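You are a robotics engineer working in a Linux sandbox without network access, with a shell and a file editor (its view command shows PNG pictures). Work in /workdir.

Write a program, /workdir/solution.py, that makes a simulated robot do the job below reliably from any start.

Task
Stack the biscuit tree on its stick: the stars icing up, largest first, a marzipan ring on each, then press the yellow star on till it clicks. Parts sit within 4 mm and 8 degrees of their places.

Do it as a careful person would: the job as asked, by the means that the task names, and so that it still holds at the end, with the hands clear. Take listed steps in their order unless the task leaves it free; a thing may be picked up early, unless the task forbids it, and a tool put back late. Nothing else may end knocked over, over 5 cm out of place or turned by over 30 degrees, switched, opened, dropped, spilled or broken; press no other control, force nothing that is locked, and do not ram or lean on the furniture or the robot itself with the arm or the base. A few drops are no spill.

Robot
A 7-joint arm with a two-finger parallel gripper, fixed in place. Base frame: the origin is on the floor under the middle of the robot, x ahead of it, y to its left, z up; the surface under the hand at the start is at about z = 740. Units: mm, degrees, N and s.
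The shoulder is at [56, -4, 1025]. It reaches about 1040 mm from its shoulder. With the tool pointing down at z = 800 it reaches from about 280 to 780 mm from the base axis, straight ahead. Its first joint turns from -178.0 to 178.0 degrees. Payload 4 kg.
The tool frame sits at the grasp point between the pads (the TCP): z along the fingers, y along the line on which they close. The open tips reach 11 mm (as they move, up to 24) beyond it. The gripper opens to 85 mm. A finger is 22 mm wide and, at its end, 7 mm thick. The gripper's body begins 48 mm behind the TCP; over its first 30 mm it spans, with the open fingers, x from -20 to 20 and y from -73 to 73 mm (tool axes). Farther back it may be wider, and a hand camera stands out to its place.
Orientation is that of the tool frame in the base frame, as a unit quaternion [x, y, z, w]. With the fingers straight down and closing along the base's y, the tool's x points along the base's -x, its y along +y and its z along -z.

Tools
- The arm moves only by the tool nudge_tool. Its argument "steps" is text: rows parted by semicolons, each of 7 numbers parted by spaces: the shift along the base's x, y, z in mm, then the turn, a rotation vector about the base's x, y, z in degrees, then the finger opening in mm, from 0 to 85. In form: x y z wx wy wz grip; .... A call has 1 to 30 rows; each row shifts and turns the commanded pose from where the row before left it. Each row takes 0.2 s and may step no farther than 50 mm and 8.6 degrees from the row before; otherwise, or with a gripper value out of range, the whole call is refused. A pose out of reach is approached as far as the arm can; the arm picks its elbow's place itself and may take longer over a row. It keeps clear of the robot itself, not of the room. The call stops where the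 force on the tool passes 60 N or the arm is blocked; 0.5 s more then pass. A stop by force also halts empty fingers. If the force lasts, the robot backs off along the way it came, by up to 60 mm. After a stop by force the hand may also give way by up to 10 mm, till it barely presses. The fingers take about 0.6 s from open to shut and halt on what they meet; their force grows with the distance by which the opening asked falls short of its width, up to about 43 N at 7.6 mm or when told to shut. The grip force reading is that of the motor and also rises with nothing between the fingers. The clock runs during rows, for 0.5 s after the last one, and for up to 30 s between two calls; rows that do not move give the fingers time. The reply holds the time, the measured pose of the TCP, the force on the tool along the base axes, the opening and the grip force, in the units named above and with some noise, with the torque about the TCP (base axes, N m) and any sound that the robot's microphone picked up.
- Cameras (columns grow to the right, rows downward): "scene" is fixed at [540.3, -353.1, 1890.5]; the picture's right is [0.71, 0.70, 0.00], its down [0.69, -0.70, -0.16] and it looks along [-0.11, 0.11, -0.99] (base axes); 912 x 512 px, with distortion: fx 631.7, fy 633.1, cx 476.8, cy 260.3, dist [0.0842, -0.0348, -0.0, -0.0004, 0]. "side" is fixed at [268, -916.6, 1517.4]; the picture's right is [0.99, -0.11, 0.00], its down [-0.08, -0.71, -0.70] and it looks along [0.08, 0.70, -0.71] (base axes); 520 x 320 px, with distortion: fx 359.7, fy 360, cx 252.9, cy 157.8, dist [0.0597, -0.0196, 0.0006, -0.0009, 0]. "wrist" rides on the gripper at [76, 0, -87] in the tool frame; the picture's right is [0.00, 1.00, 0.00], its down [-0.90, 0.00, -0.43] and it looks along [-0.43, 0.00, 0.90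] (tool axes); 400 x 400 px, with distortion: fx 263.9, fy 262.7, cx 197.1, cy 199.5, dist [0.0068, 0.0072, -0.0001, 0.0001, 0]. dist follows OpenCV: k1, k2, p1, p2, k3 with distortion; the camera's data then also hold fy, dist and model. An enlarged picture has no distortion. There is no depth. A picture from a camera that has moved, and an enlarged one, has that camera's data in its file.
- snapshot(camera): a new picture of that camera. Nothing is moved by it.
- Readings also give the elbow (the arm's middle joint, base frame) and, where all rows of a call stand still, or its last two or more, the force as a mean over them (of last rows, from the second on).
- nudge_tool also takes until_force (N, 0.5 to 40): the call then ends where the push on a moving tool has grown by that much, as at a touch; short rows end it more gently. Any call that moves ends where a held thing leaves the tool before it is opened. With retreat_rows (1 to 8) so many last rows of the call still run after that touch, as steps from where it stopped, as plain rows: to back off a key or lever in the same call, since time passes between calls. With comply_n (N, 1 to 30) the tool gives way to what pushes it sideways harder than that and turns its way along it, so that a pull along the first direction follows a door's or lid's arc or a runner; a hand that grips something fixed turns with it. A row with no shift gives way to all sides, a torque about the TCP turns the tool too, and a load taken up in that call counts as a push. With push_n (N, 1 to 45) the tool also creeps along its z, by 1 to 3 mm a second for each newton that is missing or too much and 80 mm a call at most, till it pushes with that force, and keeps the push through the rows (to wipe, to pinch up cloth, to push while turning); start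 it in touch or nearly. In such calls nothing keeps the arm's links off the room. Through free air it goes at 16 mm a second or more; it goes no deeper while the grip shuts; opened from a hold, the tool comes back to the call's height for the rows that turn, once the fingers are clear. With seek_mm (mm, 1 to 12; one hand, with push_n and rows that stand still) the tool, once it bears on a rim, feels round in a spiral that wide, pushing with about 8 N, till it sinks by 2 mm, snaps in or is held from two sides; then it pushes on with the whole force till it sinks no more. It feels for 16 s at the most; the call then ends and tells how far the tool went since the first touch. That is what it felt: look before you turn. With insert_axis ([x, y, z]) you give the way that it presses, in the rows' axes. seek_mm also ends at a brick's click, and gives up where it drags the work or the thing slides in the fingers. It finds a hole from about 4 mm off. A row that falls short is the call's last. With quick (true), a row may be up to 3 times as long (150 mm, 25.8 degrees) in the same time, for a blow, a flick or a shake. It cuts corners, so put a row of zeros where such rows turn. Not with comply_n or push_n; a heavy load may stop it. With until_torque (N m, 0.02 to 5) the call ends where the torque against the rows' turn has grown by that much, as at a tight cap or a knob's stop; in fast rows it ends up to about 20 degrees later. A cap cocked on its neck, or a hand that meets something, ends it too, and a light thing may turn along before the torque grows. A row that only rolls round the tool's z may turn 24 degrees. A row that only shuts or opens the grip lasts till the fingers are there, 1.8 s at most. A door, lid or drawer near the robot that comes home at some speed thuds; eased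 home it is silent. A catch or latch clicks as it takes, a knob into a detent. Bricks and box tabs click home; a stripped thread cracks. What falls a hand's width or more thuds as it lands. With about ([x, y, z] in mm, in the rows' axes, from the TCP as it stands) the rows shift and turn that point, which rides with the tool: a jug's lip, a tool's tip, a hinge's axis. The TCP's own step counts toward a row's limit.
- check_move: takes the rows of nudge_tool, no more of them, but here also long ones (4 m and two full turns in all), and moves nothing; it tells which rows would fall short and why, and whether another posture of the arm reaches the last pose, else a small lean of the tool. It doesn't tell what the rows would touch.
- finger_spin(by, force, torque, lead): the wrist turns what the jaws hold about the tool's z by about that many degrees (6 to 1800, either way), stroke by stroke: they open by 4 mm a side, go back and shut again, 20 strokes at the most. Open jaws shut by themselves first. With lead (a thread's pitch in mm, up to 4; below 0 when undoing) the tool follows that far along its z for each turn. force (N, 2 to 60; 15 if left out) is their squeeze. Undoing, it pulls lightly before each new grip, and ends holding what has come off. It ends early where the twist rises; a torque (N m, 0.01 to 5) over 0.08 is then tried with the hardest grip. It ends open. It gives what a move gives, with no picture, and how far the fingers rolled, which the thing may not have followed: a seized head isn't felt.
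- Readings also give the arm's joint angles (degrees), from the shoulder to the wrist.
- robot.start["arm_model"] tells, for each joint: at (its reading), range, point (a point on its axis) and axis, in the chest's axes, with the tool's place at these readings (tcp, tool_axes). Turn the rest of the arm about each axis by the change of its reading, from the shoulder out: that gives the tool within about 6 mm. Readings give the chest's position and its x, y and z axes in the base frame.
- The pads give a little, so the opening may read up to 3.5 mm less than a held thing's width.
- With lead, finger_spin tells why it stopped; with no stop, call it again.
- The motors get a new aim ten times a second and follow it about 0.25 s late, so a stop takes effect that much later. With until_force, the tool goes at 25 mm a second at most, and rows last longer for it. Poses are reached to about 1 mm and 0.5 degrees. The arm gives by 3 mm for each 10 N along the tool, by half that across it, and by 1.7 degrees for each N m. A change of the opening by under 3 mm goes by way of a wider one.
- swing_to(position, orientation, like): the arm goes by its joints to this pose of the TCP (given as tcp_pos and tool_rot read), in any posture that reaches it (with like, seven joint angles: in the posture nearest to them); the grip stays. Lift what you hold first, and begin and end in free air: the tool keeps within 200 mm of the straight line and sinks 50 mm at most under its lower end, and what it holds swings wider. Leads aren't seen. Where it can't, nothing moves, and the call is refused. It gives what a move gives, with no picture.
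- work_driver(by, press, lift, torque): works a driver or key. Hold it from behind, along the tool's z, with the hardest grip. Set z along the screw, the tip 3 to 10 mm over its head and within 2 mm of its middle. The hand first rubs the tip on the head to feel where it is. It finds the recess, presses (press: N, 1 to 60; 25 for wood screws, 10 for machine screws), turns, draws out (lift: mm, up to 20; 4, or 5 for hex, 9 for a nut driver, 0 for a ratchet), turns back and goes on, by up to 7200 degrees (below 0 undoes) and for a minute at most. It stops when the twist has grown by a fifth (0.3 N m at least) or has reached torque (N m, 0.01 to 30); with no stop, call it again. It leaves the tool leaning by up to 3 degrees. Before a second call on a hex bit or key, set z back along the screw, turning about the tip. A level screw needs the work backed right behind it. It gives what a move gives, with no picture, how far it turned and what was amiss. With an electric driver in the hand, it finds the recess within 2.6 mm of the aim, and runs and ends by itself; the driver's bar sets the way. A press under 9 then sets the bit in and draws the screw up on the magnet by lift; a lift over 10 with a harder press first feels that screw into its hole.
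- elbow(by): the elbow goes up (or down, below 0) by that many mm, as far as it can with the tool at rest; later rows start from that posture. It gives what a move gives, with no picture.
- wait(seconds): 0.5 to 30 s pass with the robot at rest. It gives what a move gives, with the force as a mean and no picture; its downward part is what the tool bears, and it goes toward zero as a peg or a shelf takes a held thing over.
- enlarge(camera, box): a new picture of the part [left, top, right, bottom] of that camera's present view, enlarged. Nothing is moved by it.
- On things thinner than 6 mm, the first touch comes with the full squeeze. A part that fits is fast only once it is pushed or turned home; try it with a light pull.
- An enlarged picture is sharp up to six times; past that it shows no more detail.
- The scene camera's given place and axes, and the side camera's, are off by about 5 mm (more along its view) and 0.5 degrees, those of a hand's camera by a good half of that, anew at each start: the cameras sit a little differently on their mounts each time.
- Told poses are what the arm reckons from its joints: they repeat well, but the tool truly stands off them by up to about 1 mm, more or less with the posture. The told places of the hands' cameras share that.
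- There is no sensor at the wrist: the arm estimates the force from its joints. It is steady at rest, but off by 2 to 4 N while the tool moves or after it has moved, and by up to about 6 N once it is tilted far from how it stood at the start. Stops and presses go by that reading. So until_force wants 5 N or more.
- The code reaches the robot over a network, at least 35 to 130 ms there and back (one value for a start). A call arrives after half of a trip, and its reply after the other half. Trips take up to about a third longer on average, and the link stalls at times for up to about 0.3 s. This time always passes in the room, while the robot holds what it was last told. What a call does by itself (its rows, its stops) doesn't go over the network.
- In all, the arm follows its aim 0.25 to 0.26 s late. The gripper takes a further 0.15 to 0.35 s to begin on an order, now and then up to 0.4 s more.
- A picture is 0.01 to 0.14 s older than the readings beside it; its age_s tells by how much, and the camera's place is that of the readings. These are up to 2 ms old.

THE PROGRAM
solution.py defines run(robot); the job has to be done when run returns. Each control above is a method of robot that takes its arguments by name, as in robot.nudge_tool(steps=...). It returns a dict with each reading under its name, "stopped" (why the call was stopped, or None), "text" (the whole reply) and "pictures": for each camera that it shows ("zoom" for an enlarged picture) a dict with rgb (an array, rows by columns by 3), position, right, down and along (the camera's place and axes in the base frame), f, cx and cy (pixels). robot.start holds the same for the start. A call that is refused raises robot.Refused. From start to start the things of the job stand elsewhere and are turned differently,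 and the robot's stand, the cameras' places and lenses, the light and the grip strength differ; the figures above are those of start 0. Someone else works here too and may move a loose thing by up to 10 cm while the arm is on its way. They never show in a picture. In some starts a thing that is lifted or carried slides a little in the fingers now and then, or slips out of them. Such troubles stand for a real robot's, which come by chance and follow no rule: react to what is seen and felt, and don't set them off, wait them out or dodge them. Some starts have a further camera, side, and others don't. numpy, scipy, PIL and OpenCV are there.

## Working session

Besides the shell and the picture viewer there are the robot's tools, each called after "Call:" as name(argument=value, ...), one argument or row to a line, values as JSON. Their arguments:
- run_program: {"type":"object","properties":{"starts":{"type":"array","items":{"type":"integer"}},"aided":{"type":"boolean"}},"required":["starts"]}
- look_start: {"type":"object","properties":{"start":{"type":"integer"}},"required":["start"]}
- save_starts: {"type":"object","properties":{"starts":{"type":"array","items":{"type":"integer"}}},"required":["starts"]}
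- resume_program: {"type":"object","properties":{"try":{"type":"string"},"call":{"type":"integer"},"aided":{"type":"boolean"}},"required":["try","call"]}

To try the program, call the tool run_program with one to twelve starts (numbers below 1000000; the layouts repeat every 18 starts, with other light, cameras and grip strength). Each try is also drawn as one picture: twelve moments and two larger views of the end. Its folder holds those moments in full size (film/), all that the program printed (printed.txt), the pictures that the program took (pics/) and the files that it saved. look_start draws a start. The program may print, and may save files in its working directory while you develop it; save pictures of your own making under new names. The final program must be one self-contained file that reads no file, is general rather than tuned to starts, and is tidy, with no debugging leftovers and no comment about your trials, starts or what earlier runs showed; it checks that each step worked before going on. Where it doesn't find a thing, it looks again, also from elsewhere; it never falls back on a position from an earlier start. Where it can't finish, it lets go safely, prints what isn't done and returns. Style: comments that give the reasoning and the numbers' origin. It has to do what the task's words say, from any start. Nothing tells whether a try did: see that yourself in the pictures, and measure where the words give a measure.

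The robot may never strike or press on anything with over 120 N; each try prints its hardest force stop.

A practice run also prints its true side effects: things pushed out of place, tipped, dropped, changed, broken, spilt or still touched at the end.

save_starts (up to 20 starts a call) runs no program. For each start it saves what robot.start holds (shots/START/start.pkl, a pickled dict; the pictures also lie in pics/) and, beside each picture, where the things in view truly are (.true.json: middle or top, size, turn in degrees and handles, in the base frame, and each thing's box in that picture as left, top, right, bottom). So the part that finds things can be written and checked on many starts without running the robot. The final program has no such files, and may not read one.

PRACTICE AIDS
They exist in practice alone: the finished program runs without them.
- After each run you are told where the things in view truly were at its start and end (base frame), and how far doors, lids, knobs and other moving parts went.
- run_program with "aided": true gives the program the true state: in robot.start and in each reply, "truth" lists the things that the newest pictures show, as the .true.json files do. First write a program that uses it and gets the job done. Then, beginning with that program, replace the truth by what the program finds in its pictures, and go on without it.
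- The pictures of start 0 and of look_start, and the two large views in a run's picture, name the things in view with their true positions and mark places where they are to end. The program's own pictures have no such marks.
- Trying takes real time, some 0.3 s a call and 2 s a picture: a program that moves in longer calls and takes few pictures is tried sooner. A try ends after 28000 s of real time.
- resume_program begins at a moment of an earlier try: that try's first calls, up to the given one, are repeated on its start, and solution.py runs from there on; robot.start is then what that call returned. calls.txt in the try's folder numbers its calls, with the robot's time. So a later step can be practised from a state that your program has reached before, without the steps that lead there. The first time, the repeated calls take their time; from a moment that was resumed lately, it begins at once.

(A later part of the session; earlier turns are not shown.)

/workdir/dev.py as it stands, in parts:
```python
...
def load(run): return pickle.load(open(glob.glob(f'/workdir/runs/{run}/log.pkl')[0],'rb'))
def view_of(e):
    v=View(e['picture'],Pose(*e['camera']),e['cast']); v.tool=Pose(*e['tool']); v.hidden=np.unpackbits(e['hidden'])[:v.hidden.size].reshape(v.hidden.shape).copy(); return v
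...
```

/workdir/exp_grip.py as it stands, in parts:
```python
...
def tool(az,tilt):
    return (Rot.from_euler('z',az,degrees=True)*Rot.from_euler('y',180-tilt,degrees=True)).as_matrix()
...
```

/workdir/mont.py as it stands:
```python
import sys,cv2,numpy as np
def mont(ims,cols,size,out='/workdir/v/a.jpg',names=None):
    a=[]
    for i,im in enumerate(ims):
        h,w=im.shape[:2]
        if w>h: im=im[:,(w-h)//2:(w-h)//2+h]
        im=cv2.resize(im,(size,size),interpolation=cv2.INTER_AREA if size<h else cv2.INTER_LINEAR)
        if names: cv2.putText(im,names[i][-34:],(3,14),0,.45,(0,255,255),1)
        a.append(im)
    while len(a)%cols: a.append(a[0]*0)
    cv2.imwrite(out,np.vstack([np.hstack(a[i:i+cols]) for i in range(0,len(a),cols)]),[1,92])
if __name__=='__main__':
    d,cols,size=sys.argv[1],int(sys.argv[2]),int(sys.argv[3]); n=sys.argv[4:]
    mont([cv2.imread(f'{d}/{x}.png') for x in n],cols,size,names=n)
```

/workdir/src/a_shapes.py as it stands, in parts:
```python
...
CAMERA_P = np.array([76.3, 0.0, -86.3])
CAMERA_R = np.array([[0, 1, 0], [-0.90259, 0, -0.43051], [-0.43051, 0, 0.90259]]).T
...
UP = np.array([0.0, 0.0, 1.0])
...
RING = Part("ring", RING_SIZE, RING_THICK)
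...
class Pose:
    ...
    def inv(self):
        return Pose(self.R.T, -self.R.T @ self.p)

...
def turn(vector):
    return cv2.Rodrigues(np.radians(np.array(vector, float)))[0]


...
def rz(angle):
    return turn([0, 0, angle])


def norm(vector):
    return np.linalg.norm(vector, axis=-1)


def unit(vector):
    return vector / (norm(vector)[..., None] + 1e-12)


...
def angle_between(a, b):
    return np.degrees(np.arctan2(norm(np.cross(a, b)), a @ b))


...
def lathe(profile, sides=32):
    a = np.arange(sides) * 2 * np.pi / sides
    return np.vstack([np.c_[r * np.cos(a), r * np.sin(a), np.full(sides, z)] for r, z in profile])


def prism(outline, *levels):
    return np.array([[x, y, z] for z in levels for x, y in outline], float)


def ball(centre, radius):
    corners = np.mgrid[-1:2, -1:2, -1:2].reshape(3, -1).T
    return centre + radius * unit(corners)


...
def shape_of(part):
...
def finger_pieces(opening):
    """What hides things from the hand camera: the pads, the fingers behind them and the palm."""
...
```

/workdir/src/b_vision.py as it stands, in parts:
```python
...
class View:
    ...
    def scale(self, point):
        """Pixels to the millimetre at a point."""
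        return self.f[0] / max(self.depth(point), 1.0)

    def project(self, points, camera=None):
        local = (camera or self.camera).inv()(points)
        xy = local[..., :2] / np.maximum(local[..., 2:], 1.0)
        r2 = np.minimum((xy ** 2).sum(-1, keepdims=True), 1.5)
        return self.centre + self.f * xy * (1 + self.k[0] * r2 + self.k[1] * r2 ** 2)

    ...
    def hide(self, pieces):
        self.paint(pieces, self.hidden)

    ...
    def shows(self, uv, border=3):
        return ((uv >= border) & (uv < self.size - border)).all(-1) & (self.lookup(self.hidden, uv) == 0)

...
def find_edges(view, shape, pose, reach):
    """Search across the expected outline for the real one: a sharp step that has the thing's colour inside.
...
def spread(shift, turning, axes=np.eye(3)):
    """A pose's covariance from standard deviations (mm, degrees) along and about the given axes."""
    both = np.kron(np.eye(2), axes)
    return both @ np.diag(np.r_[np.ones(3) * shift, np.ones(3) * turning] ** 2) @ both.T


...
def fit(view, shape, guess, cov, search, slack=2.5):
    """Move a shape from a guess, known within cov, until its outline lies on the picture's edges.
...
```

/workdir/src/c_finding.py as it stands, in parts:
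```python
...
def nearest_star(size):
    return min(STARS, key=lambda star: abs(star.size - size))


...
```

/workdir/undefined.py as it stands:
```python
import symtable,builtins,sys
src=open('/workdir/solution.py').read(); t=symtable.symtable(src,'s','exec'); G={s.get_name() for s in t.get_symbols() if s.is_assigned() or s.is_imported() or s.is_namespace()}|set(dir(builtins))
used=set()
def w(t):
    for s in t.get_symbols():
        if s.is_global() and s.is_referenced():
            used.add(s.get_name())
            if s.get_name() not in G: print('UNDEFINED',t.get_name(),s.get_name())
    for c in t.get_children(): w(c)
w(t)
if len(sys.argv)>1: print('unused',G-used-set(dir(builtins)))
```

```bash
cd /workdir && cat devwrap.py dev.py build.sh; ls runs runs/010*
```

```text
# ======== development wrapper (not part of the final file)
import pickle as _pk, traceback as _tb, time as _time
np.set_printoptions(precision=1, suppress=True, linewidth=220)
_D = dict(truth=None, views=[], n=0, out=open('dev.txt', 'w'), job=None)
def _p(*a):
    j = _D['job']; print('%5.0f #%d' % (j.hand.reading['time'] if j else 0, _D['n']), *a, file=_D['out'], flush=True)
class _Robot:
    def __init__(s, r): s.r = r; s.start = r.start; s.Refused = r.Refused
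    def __getattr__(s, name):
        def f(**kw):
            _D['n'] += 1
            try: r = getattr(s.r, name)(**kw)
            except s.r.Refused as e: _p('REFUSED', name, e); raise
            if r.get('pictures'): _D['truth'] = r.get('truth')
            if 'tcp_pos' in r:
                x = [l for l in r['text'].split('\n') if l.split(':')[0] not in ('time','tcp_pos','tool_rot','force','moment','grip_width','grasp_force','joint angles','elbow','chest position','chest axes',"joints allow a turn about the tool's z of") and 'mean' not in l]
                _p('   .', name[:5], r['tcp_pos'], 'F', r['force'], 'g', r['grip_width'], r['grasp_force'], np.round(r['joint angles']).astype(int), '!!' * bool(x), *x)
            return r
        return f
_vi = View.__init__
def _vinit(s, picture, camera, cast=(0, 0)):
    _vi(s, picture, camera, cast); s._a = (picture, camera, cast); s._fits = []; s._truth = _D['truth']
View.__init__ = _vinit
_fit = fit
def fit(view, shape, guess, cov, search, slack=2.5):
    f = _fit(view, shape, guess, cov, search, slack); view._fits.append((shape, guess, cov, search, slack, f)); return f
def _keep(cls, name):
    g = getattr(cls, name)
    def f(s, *a, **k):
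        v = g(s, *a, **k); v._name = '%d_%s_%d' % (len(_D['views']), _tb.extract_stack()[-2].name, _D['job'].room.stacked); _D['views'].append(v)
        for o in _D['views'][-6:-5]:
            if 'calib' not in o._name: o.colours = {}; o.rgb = o.redness = o.yellowness = None
        return v
    setattr(cls, name, f)
_keep(Hand, 'look'); _keep(Job, 'overview')
def _tell(v):
    o = [v._name]
    for col in dict.fromkeys(x[0][0][0] for x in v._fits):
        fs = [x for x in v._fits if x[0][0][0] == col]; sh, g, _, _, _, f = max(fs, key=lambda x: x[-1].match)
        o.append('%s n%d m%.2f p%s d%s tilt%.1f' % (col, len(fs), f.match, f.pose.p, f.pose.p - g.p, angle_between(UP, f.pose.R[:, 2] * np.sign(f.pose.R[2, 2]))))
        T = [t for t in v._truth or [] if t['name'][:4] == dict(green='star', cream='marz', yellow='suga', wood='tree', baked='star')[col]]
        if T:
            c = [np.array(t['centre']) + [0, 0, 93 * (col == 'wood')] for t in T]; i = np.argmin(norm(np.array(c) - f.pose.p)); o.append('ERR%s t%d' % (f.pose.p - c[i], T[i]['tilt']))
    return ' '.join(o)
def _trace(name, after):
    g = getattr(Job, name)
    def f(s, *a, **k):
        try: r = g(s, *a, **k)
        except Mishap as e: _p('MISHAP', name, e, '|', _tell(_D['views'][-1])); raise
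        _p(name, after(s, r, *a)); return r
    setattr(Job, name, f)
_last = lambda s, r, *a: _tell(_D['views'][-1])
for _n in ('inspect', 'take', 'sight', 'over_tip'): _trace(_n, _last)
_trace('is_seated', lambda s, r, *a: '%s %s' % (r, _tell(_D['views'][-1])))
_trace('calibrate', lambda s, r, *a: '%s %s tip %s\n%s' % (s.hand.mount.p - CAMERA_P, turn_of(CAMERA_R.T @ s.hand.mount.R).round(2).tolist(), s.room.tip, '\n'.join(_tell(v) for v in _D['views'] if 'calib' in v._name)))
_trace('survey', lambda s, r, *a: '%d boards %d clutter ' % (len(s.room.boards), len(s.room.clutter)) + ' '.join('%s%d%s%.1f' % (t.part.kind[0], t.part.size, t.p[:2].astype(int), t.strength) for t in s.room.things))
for _n in ('recover', 'set_down', 'turn_over', 'push_down'):
    if hasattr(Job, _n): _trace(_n, lambda s, r, *a: r)
_pg = plan_grasp
def plan_grasp(room, thing, pose, *a):
    r = _pg(room, thing, pose, *a)
    _p('plan', thing.part.kind, thing.part.size, r and 'cost %.1f lean %.0f width %.0f q%s' % (r[0].cost, angle_between(-UP, r[0].hold.R[:, 2]) * -np.sign(r[0].hold.R[2, 0]), r[0].width, joints_for(r[1] @ r[0].hold).round()))
    return r
_ji = Job.__init__
def _jinit(s, robot): _ji(s, robot); _D['job'] = s
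Job.__init__ = _jinit
_run = run
def run(robot):
    t0 = _time.time(); c0 = _time.process_time()
    try: _run(_Robot(robot))
    except Exception: _p(_tb.format_exc()); print(_tb.format_exc()[-700:])
    P = lambda p: (p.R, p.p)
    _pk.dump([dict(name=v._name, picture=v._a[0], camera=P(v.camera), cast=v._a[2], tool=P(getattr(v, 'tool', Pose())), hidden=np.packbits(v.hidden), truth=v._truth,
                   fits=[(sh, P(g), c, se, sl, P(f.pose), f.match) for sh, g, c, se, sl, f in v._fits]) for v in _D['views']], open('log.pkl', 'wb'))
    print('stacked', _D['job'].room.stacked, 'real %.0f cpu %.0f' % (_time.time() - t0, _time.process_time() - c0))
import glob,pickle,json,sys,time
for f in sorted(glob.glob('/workdir/src/[a-z]_*.py')): exec(compile(open(f).read(),f,'exec'))
from mont import mont
np.set_printoptions(precision=2,suppress=True,linewidth=200)
def draw(view,shape,pose,k=2,im=None):
    if im is None: im=cv2.resize(view.rgb[:,:,::-1].astype('u1'),None,fx=k,fy=k)
    P,n,e,ok=find_edges(view,shape,pose,4); uv=view.project(P); m=np.abs(((e-uv)*n).sum(1))
    for u,o,d in zip(uv,ok,m): cv2.circle(im,tuple(int(x) for x in (u+.5)*k),2,(255,0,0) if o and d<max(1,.25*view.scale(pose.p)) else (255,0,255),-1)
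    return im
def load(run): return pickle.load(open(glob.glob(f'/workdir/runs/{run}/log.pkl')[0],'rb'))
def view_of(e):
    v=View(e['picture'],Pose(*e['camera']),e['cast']); v.tool=Pose(*e['tool']); v.hidden=np.unpackbits(e['hidden'])[:v.hidden.size].reshape(v.hidden.shape).copy(); return v
def overlay(e):
    v=view_of(e); im=cv2.resize(np.ascontiguousarray(e['picture']['rgb'][:,:,::-1]),None,fx=2,fy=2)
    cv2.drawContours(im,[c*2 for c in cv2.findContours(v.hidden,1,1)[0]],-1,(0,0,255),1)
    for col in dict.fromkeys(x[0][0][0] for x in e['fits']):
        f=max([x for x in e['fits'] if x[0][0][0]==col],key=lambda x:x[-1]); draw(v,f[0],Pose(*f[5]),im=im)
    return im
if __name__=='__main__':
    # python3 dev.py RUN cols size indices/substring...
    L=load(sys.argv[1]); sel=[e for i,e in enumerate(L) if any((a==str(i)) if a.isdigit() else (i in range(*map(int,a.split('-'))) if a[0].isdigit() else a in e['name']) for a in sys.argv[4:])]
    mont([overlay(e) for e in sel],int(sys.argv[2]),int(sys.argv[3]),names=[e['name'] for e in sel])
#!/bin/sh
# build.sh [dev]
cat /workdir/src/[a-z]_*.py > /workdir/solution.py
[ "$1" = dev ] && cat /workdir/devwrap.py >> /workdir/solution.py
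[ -n "$2" ] && cat /workdir/$2 >> /workdir/solution.py
python3 -m py_compile /workdir/solution.py && wc -l /workdir/solution.py
python3 /workdir/undefined.py
runs:
002_start0
003_start0
004_start0
005_start12
006_start12
007_start0
007_start12
007_start7
008_start12
009_start12
010_start12

runs/010_start12:
calls.txt
dev.txt
film
film.png
log.pkl
pics
printed.txt
solution.py
```

```bash
cd /workdir && cat > t13.py <<'E'
from dev import *
L=load('010*')
for i,e in enumerate(L):
    v=e['picture']; cols=list(dict.fromkeys(x[0][0][0] for x in e['fits']))
    if 'green' in cols:
        f=max([x for x in e['fits'] if x[0][0][0]=='green'],key=lambda x:x[-1]); p=Pose(*f[5])
        T=[t for t in e['truth'] if t['name'][:4]=='star']; t=min(T,key=lambda t:norm(np.array(t['centre'])-p.p))
        cam=Pose(*e['camera']); ray=unit(p.p-cam.p); d=p.p-t['centre']
        print(i,e['name'],v['rgb'].shape[0],'f%.0f'%v['f'],'dist %.0f'%norm(p.p-cam.p),'el %.0f'%angle_between(-ray,UP),'m%.2f'%f[-1],'along %.1f'%(d@ray),'across',d-ray*(d@ray),t['size'])
print(L[20]['truth'][0])
E
python3 t13.py
```

```text
15 15_inspect_0 400 f946 dist 374 el 0 m0.97 along 6.3 across [1.01 1.31 0.01] [108.0, 95.0, 10.0]
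16 16_take_0 400 f518 dist 192 el 54 m0.04 along -12.1 across [-22.33  38.83  -7.25] [108.0, 95.0, 10.0]
19 19_inspect_0 400 f1002 dist 374 el 0 m0.99 along 5.4 across [0.91 1.79 0.  ] [108.0, 95.0, 10.0]
20 20_take_0 400 f524 dist 183 el 51 m0.75 along 1.7 across [-1.2   0.53 -1.25] [108.0, 95.0, 10.0]
21 21_sight_0 400 f416 dist 166 el 64 m0.69 along 6.6 across [-0.79 -1.07 -2.72] [108.0, 95.0, 10.0]
22 22_sight_0 400 f428 dist 166 el 63 m0.71 along 6.4 across [-0.43 -0.85 -1.86] [108.0, 95.0, 10.0]
23 23_is_seated_0 400 f502 dist 182 el 54 m0.80 along 4.3 across [-0.59 -1.12 -1.7 ] [108.0, 95.0, 10.0]
31 31_inspect_2 400 f1020 dist 355 el 0 m0.77 along 5.2 across [ 0.92  1.31 -0.01] [98.0, 87.0, 10.0]
32 32_take_2 400 f556 dist 180 el 50 m0.70 along 2.2 across [-0.35 -0.89 -1.01] [98.0, 87.0, 10.0]
33 33_sight_2 400 f459 dist 163 el 63 m0.67 along 6.7 across [-0.29 -1.11 -2.01] [98.0, 87.0, 10.0]
34 34_sight_2 400 f472 dist 159 el 62 m0.71 along 3.2 across [-0.45 -1.22 -2.31] [98.0, 87.0, 10.0]
35 35_is_seated_2 400 f548 dist 180 el 52 m0.74 along 5.3 across [-0.49 -0.89 -1.29] [98.0, 87.0, 10.0]
43 43_inspect_4 400 f1168 dist 375 el 0 m0.93 along 7.0 across [ 1.18  1.83 -0.  ] [88.0, 78.0, 10.0]
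44 44_take_4 400 f608 dist 178 el 49 m0.74 along 3.1 across [ 0.46 -1.05 -0.56] [88.0, 78.0, 10.0]
45 45_sight_4 400 f505 dist 154 el 62 m0.69 along 2.3 across [-0.53 -0.83 -1.82] [88.0, 78.0, 10.0]
46 46_sight_4 400 f520 dist 155 el 61 m0.70 along 3.3 across [-0.5  -1.15 -2.21] [88.0, 78.0, 10.0]
47 47_is_seated_4 400 f598 dist 177 el 51 m0.71 along 5.9 across [-0.38 -1.07 -1.33] [88.0, 78.0, 10.0]
55 55_inspect_6 400 f1281 dist 356 el 0 m0.86 along 6.7 across [0.87 0.68 0.01] [78.0, 69.0, 10.0]
56 56_take_6 400 f649 dist 175 el 51 m0.60 along 0.7 across [-0.02  1.47 -1.75] [78.0, 69.0, 10.0]
57 57_sight_6 400 f567 dist 154 el 65 m0.59 along 0.0 across [ 0.68  1.25 -2.86] [78.0, 69.0, 10.0]
58 58_sight_6 400 f589 dist 155 el 64 m0.64 along 0.9 across [ 0.71  1.51 -3.35] [78.0, 69.0, 10.0]
59 59_is_seated_6 400 f661 dist 176 el 54 m0.63 along 4.9 across [ 0.54  1.79 -2.56] [78.0, 69.0, 10.0]
67 67_inspect_8 400 f1281 dist 358 el 0 m0.82 along 7.4 across [ 1.37  2.2  -0.01] [68.0, 61.0, 10.0]
68 68_take_8 400 f548 dist 141 el 52 m0.60 along -0.3 across [ 1.4   1.37 -2.51] [68.0, 61.0, 10.0]
69 69_sight_8 400 f488 dist 122 el 70 m0.57 along 0.5 across [ 0.44  1.18 -3.38] [68.0, 61.0, 10.0]
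70 70_sight_8 400 f537 dist 127 el 70 m0.64 along 5.5 across [ 0.39  0.88 -2.6 ] [68.0, 61.0, 10.0]
71 71_is_seated_8 400 f594 dist 148 el 57 m0.58 along 5.4 across [ 0.87  0.89 -1.68] [68.0, 61.0, 10.0]
82 82_inspect_10 400 f1382 dist 376 el 0 m0.82 along 8.1 across [0.22 1.16 0.  ] [58.0, 52.0, 10.0]
84 84_inspect_10 400 f1479 dist 376 el 0 m0.84 along 8.3 across [-0.17  0.87  0.  ] [58.0, 52.0, 10.0]
86 86_inspect_10 400 f1592 dist 378 el 0 m0.78 along 9.9 across [0.32 1.62 0.  ] [48.0, 43.0, 10.0]
88 88_inspect_10 400 f1420 dist 376 el 0 m0.79 along 8.2 across [0.47 0.59 0.  ] [58.0, 52.0, 10.0]
{'name': 'tree stand', 'centre': [542.0, -258.0, 834.0], 'size': [140.0, 140.0, 187.0], 'yaw': -134.0, 'tilt': 0, 'foot_top_z': [740.0, 927.0]}
```

```bash
cd /workdir && cat t7.py | head -60; grep -A11 calibrate runs/010*/dev.txt | head -14; python3 -c "
from dev import *
L=load('010*')
print([e['name'] for e in L[:16]])
print(L[5]['truth'])
print({k:v for k,v in L[5]['picture'].items() if k!='rgb'})
"; ls runs/010*/pics | head
```

```text
from dev import *
# true scene camera from truth positions of rings/stars, then rectify
def truecam(s):
    d=pickle.load(open(f'shots/{s}/start.pkl','rb')); T=json.load(open(f'shots/{s}/pics/000_scene.true.json'))['things']
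    S=np.array([t for t in T if t['name']=='tree stand'][0]['centre']); S[2]=740
    c=d['pictures']['scene']; v=View(c,told_camera(c)); st=find_stand(v)
    v=View(c,told_camera(c).moved(S-st),v.grey_cast(st))
    P=[];U=[]
    for kind,nm,dz in(('star','star b',5),('ring','marz',0)):
        for th in [x for x in sightings(v,[]) if x.part.kind==kind]:
            u=v.project(th.p+[0,0,dz])
            for t in T:
                if t['name'].startswith(nm) and t['tilt'] in(0,180) and norm(v.project(np.array(t['centre']))-u)<6: P.append(np.array(t['centre'])+[0,0,dz]);U.append(u)
    P=np.array(P);U=np.array(U); c0=v.camera
    cam=lambda x:Pose(turn(x[3:])@c0.R,c0.p+x[:3])
    r=least_squares(lambda x:np.r_[(v.project(P,cam(x))-U).ravel()/.4,x[:3]/12,x[3:]/.7],np.zeros(6),loss='soft_l1')
    v.camera=cam(r.x); return v,S,r
if __name__=='__main__':
  for s in range(18):
    v,S,r=truecam(s)
    c=pickle.load(open(f'shots/{s}/start.pkl','rb'))['pictures']['scene']; c0=told_camera(c)
    print(s,c0.R.T@(v.camera.p-c0.p),turn_of(c0.R.T@v.camera.R),c0.p,c0.R[:,2],v.size,round(v.scale(S),2))
  v,S,r=truecam(0)
  g=np.mgrid[-450:450:.7,-230:230:.7,0:1].reshape(3,1286,-1).T@rz(45).T+[*S[:2],758]
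  cv2.imwrite('v/a.jpg',sample(v.rgb,v.project(g))[::-1,:,::-1])
   39 #23 calibrate [-1.   1.4  4.9] [-0.36, -0.12, -0.0] tip [ 541.7 -256.9  926.3]
3_calibrate_0 wood n2 m0.88 p[ 540.  -253.4  929. ] d[-2.1  5.   2. ] tilt0.2 ERR[-2.   4.6  2. ] t0
4_calibrate_0 wood n2 m0.97 p[ 539.2 -248.5  928.9] d[-0.   2.1  1.3] tilt0.2 ERR[-2.8  9.5  1.9] t0
5_calibrate_0 wood n2 m0.89 p[ 541.4 -245.4  932.2] d[2.3 1.5 4.4] tilt0.4 ERR[-0.6 12.6  5.2] t0
6_calibrate_0 wood n2 m0.76 p[ 547.2 -256.1  929.3] d[ 7.9 -6.6  1.5] tilt0.4 ERR[5.2 1.9 2.3] t0
7_calibrate_0 wood n2 m0.86 p[ 542.9 -256.2  931.6] d[ 2.3 -0.3  4.4] tilt1.0 ERR[0.9 1.8 4.6] t0
8_calibrate_0 wood n2 m0.87 p[ 544.9 -261.8  932.1] d[ 3.2 -5.2  5.1] tilt0.5 ERR[ 2.9 -3.8  5.1] t0
9_calibrate_0 wood n2 m0.88 p[ 535.5 -258.8  932.5] d[-6.6 -1.5  6.5] tilt0.7 ERR[-6.5 -0.8  5.5] t0
10_calibrate_0 wood n2 m0.97 p[ 540.3 -257.6  927.9] d[-1.3 -0.6  0.9] tilt0.3 ERR[-1.7  0.4  0.9] t0
11_calibrate_0 wood n2 m0.85 p[ 539.4 -258.   933.4] d[-2.2 -1.1  6.5] tilt0.6 ERR[-2.6 -0.   6.4] t0
   39 #24    . swing [400.5, -2.7, 1047.4] F [1.5, -0.6, 0.5] g 85.2 0.0 [ -5   6  -5 100   0  74   0] 
   47 #26    . swing [400.5, -2.9, 1047.3] F [1.7, -0.4, 0.7] g 85.2 0.1 [ -5   6  -5 100   0  74   0] 
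   48 #27 survey 2 boards 30 clutter s58[746  94]1.0 s98[ 312 -406]1.0 s48[845  16]1.0 s78[ 752 -199]1.0 s68[ 376 -553]1.0 s108[ 678 -346]1.0 s88[ 517 -503]1.0 t41[ 499 -137]0.8 r24[ 170 -329]0.8 r24[ 246 -256]0.9 r24[ 351 -151]0.9 r24[ 681 -124]0.9 r24[ 559 -109]0.9 r24[483 -99]0.9 r24[644 124]0.9 r24[747 481]0.5
   48 #28    . swing [654.0, -327.2, 1006.8] F [-0.9, 1.1, 0.5] g 85.2 0.0 [-26  36   1  70   7  50 -16] 
['0_find_stand_0', '1_prepare_0', '2_prepare_0', '3_calibrate_0', '4_calibrate_0', '5_calibrate_0', '6_calibrate_0', '7_calibrate_0', '8_calibrate_0', '9_calibrate_0', '10_calibrate_0', '11_calibrate_0', '12_prepare_0', '13_survey_0', '14_inspect_0', '15_inspect_0']
[{'name': 'tree stand', 'centre': [542.0, -258.0, 834.0], 'size': [140.0, 140.0, 187.0], 'yaw': -134.0, 'tilt': 0, 'foot_top_z': [740.0, 927.0]}, {'name': 'star biscuit', 'centre': [677.0, -348.0, 745.0], 'size': [108.0, 95.0, 10.0], 'yaw': -129.0, 'tilt': 0, 'foot_top_z': [740.0, 750.0]}, {'name': 'marzipan ring', 'centre': [682.0, -127.0, 764.0], 'size': [24.0, 23.0, 12.0], 'yaw': 129.0, 'tilt': 0, 'foot_top_z': [758.0, 770.0]}, {'name': 'star biscuit', 'centre': [314.0, -405.0, 763.0], 'size': [98.0, 87.0, 10.0], 'yaw': -113.0, 'tilt': 0, 'foot_top_z': [758.0, 768.0]}, {'name': 'marzipan ring', 'centre': [355.0, -154.0, 746.0], 'size': [24.0, 23.0, 12.0], 'yaw': 75.0, 'tilt': 0, 'foot_top_z': [740.0, 752.0]}, {'name': 'star biscuit', 'centre': [516.0, -503.0, 745.0], 'size': [88.0, 78.0, 10.0], 'yaw': -94.0, 'tilt': 0, 'foot_top_z': [740.0, 750.0]}, {'name': 'marzipan ring', 'centre': [647.0, 119.0, 746.0], 'size': [24.0, 23.0, 12.0], 'yaw': 82.0, 'tilt': 0, 'foot_top_z': [740.0, 752.0]}, {'name': 'star biscuit', 'centre': [752.0, -202.0, 763.0], 'size': [78.0, 69.0, 10.0], 'yaw': -93.0, 'tilt':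 0, 'foot_top_z': [758.0, 768.0]}, {'name': 'marzipan ring', 'centre': [561.0, -113.0, 746.0], 'size': [24.0, 23.0, 12.0], 'yaw': -12.0, 'tilt': 0, 'foot_top_z': [740.0, 752.0]}, {'name': 'star biscuit', 'centre': [377.0, -553.0, 763.0], 'size': [68.0, 61.0, 10.0], 'yaw': 67.0, 'tilt': 0, 'foot_top_z': [758.0, 768.0]}, {'name': 'marzipan ring', 'centre': [253.0, -258.0, 746.0], 'size': [24.0, 23.0, 12.0], 'yaw': -167.0, 'tilt': 0, 'foot_top_z': [740.0, 752.0]}, {'name': 'star biscuit', 'centre': [748.0, 92.0, 745.0], 'size': [58.0, 52.0, 10.0], 'yaw': 131.0, 'tilt': 0, 'foot_top_z': [740.0, 750.0]}, {'name': 'marzipan ring', 'centre': [486.0, -102.0, 746.0], 'size': [24.0, 23.0, 12.0], 'yaw': -48.0, 'tilt': 0, 'foot_top_z': [740.0, 752.0]}, {'name': 'star biscuit', 'centre': [846.0, 13.0, 745.0], 'size': [48.0, 43.0, 10.0], 'yaw': -76.0, 'tilt': 0, 'foot_top_z': [740.0, 750.0]}, {'name': 'marzipan ring', 'centre': [177.0, -330.0, 746.0], 'size': [24.0, 23.0, 12.0], 'yaw': 164.0, 'tilt': 0, 'foot_top_z': [740.0, 752.0]}, {'name': 'sugar star', 'centre': [500.0, -141.0, 763.0], 'size': [41.0, 20.0, 47.0], 'yaw': 52.0, 'tilt': 0, 'foot_top_z': [740.0, 787.0]}]
{'position': array([ 526.4, -134.8, 1070.7]), 'right': array([ 0.78, -0.62,  0.  ]), 'down': array([-0.47, -0.6 ,  0.65]), 'along': array([-0.4 , -0.51, -0.76]), 'f': 1096.5, 'cx': -354.1, 'cy': 426.7, 'age_s': 0.098}
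000_scene.json
000_scene.png
000_side.json
000_side.png
000_wrist.json
000_wrist.png
001_scene.json
001_scene.png
003_wrist.json
003_wrist.png
```

```bash
cd /workdir && cat > t14.py <<'E'
from dev import *
L=load(sys.argv[1]); obs=[]
nominal=Pose(CAMERA_R,CAMERA_P)
for i,e in enumerate(L):
    if e['picture']['rgb'].shape[1]!=400 or e['picture']['f']>300 or not e['truth'] or i in (14,15,16,17,18): continue
    v=view_of(e)
    for t in e['truth']:
        if t['tilt'] not in (0,180) or t['centre'][2]>765 or t['name'][:4] not in('star','marz'): continue
        part=RING if t['name'][0]=='m' else nearest_star(t['size'][0]); c=np.array(t['centre'])
        if not v.shows(v.project(ball(c,part.size/2+5))).all(): continue
        f=max((fit(v,shape_of(part),Pose(rz(t['yaw']+y),c),spread([5,5,.5],[.2,.2,5]),6) for y in (0,30)),key=lambda f:f.match)
        if f.match>.7: obs.append((v,c,v.project(f.pose.p),part.kind,i))
print(len(obs))
def res(x):
    m=nominal@Pose(turn(x[3:6]),x[:3])
    return np.concatenate([v.project(c,v.tool@m)-u for v,c,u,_,_ in obs])
r=least_squares(res,np.zeros(6),loss='soft_l1',f_scale=.5); print(r.x,np.std(r.fun),np.sqrt(np.diag(np.linalg.inv(r.jac.T@r.jac)))*np.std(r.fun)); print('cam frame',CAMERA_R.T@r.x[:3],CAMERA_R.T@[-1,1.4,4.9])
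E
python3 t14.py '010*'
```

```text
42
[ 1.6   3.58  2.53  0.36 -0.02  0.09] 0.8175251167574328 [2.37 2.42 0.69 0.36 0.35 0.1 ]
cam frame [ 3.58 -2.53  1.59] [ 1.4  -1.21  4.85]
```

```bash
cd /workdir && python3 dev.py '010*' 2 760 20 21 35 68
```

```text
(no output)
```

View /workdir/v/a.jpg

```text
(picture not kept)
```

```bash
cd /workdir && cat > t15.py <<'E'
from dev import *
from scipy.sparse import lil_matrix
L=load('010*'); nominal=Pose(CAMERA_R,CAMERA_P)
names='na nb ta tb ty zb zt c iz ina inb ita itb ity'.split()
g0=np.array([.267,0,.5,0,2,-5,4.5,1,5,.267,-2.7,.5,-5,.8]); sg=np.array([.02,1,1e-4,.3,1,1e-3,1,1,1,.03,2,.03,2,1])
def shp(g,S):
    na,nb,ta,tb,ty,zb,zt,c,iz,ina,inb,ita,itb,ity=g
    def pt(n,t,w,*z): return prism([(0,0),(n*.866,n*.5),(t,w),(t,-w),(n*.866,-n*.5)],*z)
    n,t=na*S+nb,ta*S+tb
    body=np.vstack([pt(n,t,ty,zb+c,zt-c),pt(n-1.27*c,t-c,ty-.67*c,zb,zt)])
    ic=pt(ina*S+inb,ita*S+itb,ity,iz)
    return [('green',[ic@rz(60*i).T for i in range(6)]),('baked',[body@rz(60*i).T for i in range(6)])]
def sd(v,pieces,E):
    out=[]
    for p in pieces:
        uv=v.project(p); h=uv[cv2.convexHull(uv.astype('f4'),returnPoints=False)[:,0]]
        n=unit((np.roll(h,-1,0)-h)[:,::-1]*[1,-1]); out.append((E@n.T-(h*n).sum(1)).max(1))
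    return np.min(out,0)
V=[]
for i,e in enumerate(L):
    fs=[x for x in e['fits'] if x[0][0][0]=='green']
    if not fs or i==16: continue
    f=max(fs,key=lambda x:x[-1]); v=view_of(e)
    S=round(2*max(p[:,0].max() for p in f[0][1][1]))
    if 'sight' in e['name']:
        w={108:56,98:51,88:46,78:41,68:66}[S]; v.hidden[:]=0; v.hide([v.tool(p) for p in finger_pieces(w-2)+finger_pieces(w+2)])
    V.append([v,S,Pose(*f[5]),e])
g=g0.copy()
for it in range(3):
    E=[]
    for v,S,p,e in V:
        r=int(np.clip(v.scale(p.p)*(1.5,.8,.6)[it],3,12)); E.append([(lambda a:a[2][a[3]])(find_edges(v,[c],p,r)) for c in shp(g,S)])
    def res(x):
        gg=g0+x[:14]*sg; o=[x[:14]]
        for (v,S,p,e),ee,y in zip(V,E,x[14:].reshape(-1,6)):
            q=Pose(turn(y[3:])@p.R,p.p+y[:3])
            o+= [sd(v,[q(k) for k in c[1]],a)/v.scale(p.p)/.15 for c,a in zip(shp(gg,S),ee)]+[q.R[:2,2]*57/(3 if 'sight' in e['name'] or 'seated' in e['name'] else .1)]
        return np.concatenate(o)
    x0=np.r_[(g-g0)/sg,np.zeros(6*len(V))]; n=len(res(x0)); M=lil_matrix((n,len(x0))); M[:,:14]=1; a=14
    for k,ee in enumerate(E): b=a+sum(map(len,ee))+2; M[a:b,14+6*k:20+6*k]=1; a=b
    r=least_squares(res,x0,loss='cauchy',jac_sparsity=M,diff_step=None,x_scale='jac',max_nfev=25)
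    g=g0+r.x[:14]*sg
    for w,y in zip(V,r.x[14:].reshape(-1,6)): w[2]=Pose(turn(y[3:])@w[2].R,w[2].p+y[:3])
    print(dict(zip(names,g.round(3).tolist())),np.median(abs(r.fun))*.15)
for v,S,p,e in V:
    t=min([t for t in e['truth'] if t['name'][:4]=='star'],key=lambda t:norm(np.array(t['centre'])-p.p)); ray=unit(p.p-v.camera.p); d=p.p-t['centre']
    print(e['name'],S,'along %.1f'%(d@ray),'tool',v.tool.R.T@d)
E
time python3 t15.py
```

```text
{'na': 0.267, 'nb': -0.06, 'ta': 0.5, 'tb': -0.071, 'ty': 1.986, 'zb': -4.993, 'zt': 5.141, 'c': 1.209, 'iz': 4.955, 'ina': 0.267, 'inb': -2.476, 'ita': 0.501, 'itb': -4.725, 'ity': 0.799} 0.08456678632046695
{'na': 0.267, 'nb': -0.088, 'ta': 0.5, 'tb': -0.151, 'ty': 1.989, 'zb': -4.941, 'zt': 5.135, 'c': 1.154, 'iz': 4.931, 'ina': 0.267, 'inb': -2.421, 'ita': 0.5, 'itb': -4.698, 'ity': 0.776} 0.06351862686700455
{'na': 0.267, 'nb': -0.104, 'ta': 0.5, 'tb': -0.192, 'ty': 1.987, 'zb': -4.889, 'zt': 5.104, 'c': 1.083, 'iz': 4.926, 'ina': 0.266, 'inb': -2.379, 'ita': 0.5, 'itb': -4.667, 'ity': 0.773} 0.0585211921921973
15_inspect_0 108 along 4.6 tool [-2.07 -1.66  4.14]
19_inspect_0 108 along 4.4 tool [-1.65 -2.01  4.05]
20_take_0 108 along 3.0 tool [-0.48  0.92  3.14]
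21_sight_0 108 along 5.9 tool [-2.2   0.03  6.13]
22_sight_0 108 along 5.7 tool [-2.72 -0.06  5.31]
23_is_seated_0 108 along 4.1 tool [-0.92 -0.13  4.34]
31_inspect_2 98 along 4.6 tool [-0.84 -0.91  4.76]
32_take_2 98 along 3.0 tool [-0.63 -0.51  3.07]
33_sight_2 98 along 5.9 tool [-2.55 -0.52  5.64]
34_sight_2 98 along 3.8 tool [-0.9  -0.52  4.25]
35_is_seated_2 98 along 4.6 tool [-1.42 -0.31  4.55]
43_inspect_4 88 along 4.3 tool [-2.06 -2.1   3.83]
44_take_4 88 along 3.4 tool [-1.34 -0.96  3.19]
45_sight_4 88 along 2.9 tool [-0.71  0.01  3.27]
46_sight_4 88 along 3.6 tool [-0.84 -0.24  4.07]
47_is_seated_4 88 along 5.1 tool [-1.49 -0.32  5.02]
55_inspect_6 78 along 4.3 tool [-1.26 -0.92  4.2 ]
56_take_6 78 along 1.7 tool [0.89 0.54 2.28]
57_sight_6 78 along 1.4 tool [1.13 0.47 2.79]
58_sight_6 78 along 1.9 tool [1.22 0.49 3.54]
59_is_seated_6 78 along 4.2 tool [0.29 0.36 5.02]
67_inspect_8 68 along 4.6 tool [-1.53 -2.54  4.44]
68_take_8 68 along 0.9 tool [ 2.32 -0.41  1.71]
69_sight_8 68 along 2.4 tool [1.2  0.1  3.82]
70_sight_8 68 along 5.1 tool [-0.9   0.25  5.66]
71_is_seated_8 68 along 4.4 tool [-0.13  0.54  4.65]
82_inspect_10 58 along 4.5 tool [-1.68 -1.12  4.19]
84_inspect_10 58 along 4.0 tool [-1.14 -0.63  3.86]
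86_inspect_10 48 along 3.9 tool [-0.87 -1.42  3.87]
88_inspect_10 58 along 4.3 tool [-1.85 -0.76  3.93]
real	1m18.531s
user	1m24.649s
sys	0m0.564s
```

```bash
cd /workdir && cat > t16.py <<'E'
from dev import *
nominal=Pose(CAMERA_R,CAMERA_P)
def sd(v,p,E,cam):
    uv=v.project(p,cam); h=uv[cv2.convexHull(uv.astype('f4'),returnPoints=False)[:,0]]
    n=unit((np.roll(h,-1,0)-h)[:,::-1]*[1,-1]); return (E@n.T-(h*n).sum(1)).max(1)
for run in sys.argv[1:]:
  L=load(run); V=[]
  for e in L:
    if 'calib' in e['name']:
        v=view_of(e); f=max(e['fits'],key=lambda x:x[-1]); p=Pose(*f[5]); P,n,E,ok=find_edges(v,f[0],p,4); ok&=p.inv()(P)[:,2]>-44; V.append((v,E[ok],p))
        T=np.array(e['truth'][0]['centre'])+[0,0,93]
  for free in (0,1):
    def res(x):
        m=nominal@Pose(turn(x[3:6]),x[:3]); r,h,r2=np.array([4,3,2])+x[9:12]
        o=[x[:3]/4,x[3:6]/.35,x[6:9]/[15,15,1.5],x[9:12]/(2 if free else .001),(x[12:].reshape(-1,4)/[.4,.4,.4,.5]).ravel()]
        for (v,E,p),own in zip(V,x[12:].reshape(-1,4)):
            o.append((sd(v,lathe([(r,-60),(r,-h),(r2,0)],64)+T+x[6:9]+own[:3],E,v.tool@m)-own[3])*np.sqrt(30/len(E)))
        return np.concatenate(o)
    r=least_squares(res,np.zeros(12+4*len(V)),loss='soft_l1',f_scale=2); sg=np.sqrt(np.diag(np.linalg.inv(r.jac.T@r.jac)))
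    print(run,'mount',r.x[:6],'tip',r.x[6:9],'shape',r.x[9:12]+[4,3,2],'cost %.0f'%r.cost,'\n sg',sg[:12])
  print(r.x[12:].reshape(-1,4).T)
E
python3 t16.py '010*' '009*'; python3 dev.py '010*' 3 420 4 8 10
```

```text
010* mount [ 1.39  0.87  2.31 -0.03 -0.12 -0.02] tip [-0.31  1.    0.46] shape [4. 3. 2.] cost 40 
 sg [0.33 0.74 0.85 0.08 0.09 0.09 0.16 0.17 0.94 0.   0.   0.  ]
010* mount [ 1.38  1.17  1.86 -0.04 -0.12 -0.03] tip [-0.29  0.99  0.44] shape [4.01 2.3  2.31] cost 33 
 sg [0.33 0.75 0.88 0.08 0.09 0.09 0.17 0.17 0.95 0.03 0.3  0.26]
[[-0.23  0.43 -0.14 -0.3   0.4  -0.06 -0.21  0.02  0.16]
 [ 0.08 -0.06  0.04 -0.06 -0.04 -0.44  0.29  0.13  0.01]
 [-0.17  0.15 -0.07  0.25 -0.05 -0.23 -0.02  0.09  0.08]
 [-0.3  -0.26 -0.13  0.15  0.03  0.22  0.22  0.05  0.09]]
009* mount [ 1.38  0.97  1.91 -0.03 -0.09 -0.13] tip [0.01 0.97 0.37] shape [4. 3. 2.] cost 18 
 sg [0.36 0.82 1.31 0.14 0.1  0.11 0.19 0.22 0.8  0.   0.   0.  ]
009* mount [ 1.38  1.1   0.99 -0.05 -0.09 -0.13] tip [0.03 0.96 0.45] shape [4.02 2.61 2.  ] cost 14 
 sg [0.36 0.83 3.39 0.14 0.1  0.11 0.19 0.22 0.81 0.09 0.26 0.26]
[[-0.49  0.08  0.25 -0.03  0.01  0.21 -0.09]
 [-0.07  0.05 -0.04 -0.04 -0.06 -0.13  0.29]
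 [-0.05 -0.09 -0.11  0.02 -0.    0.26  0.01]
 [-0.29 -0.16 -0.    0.01  0.25  0.06  0.08]]
```

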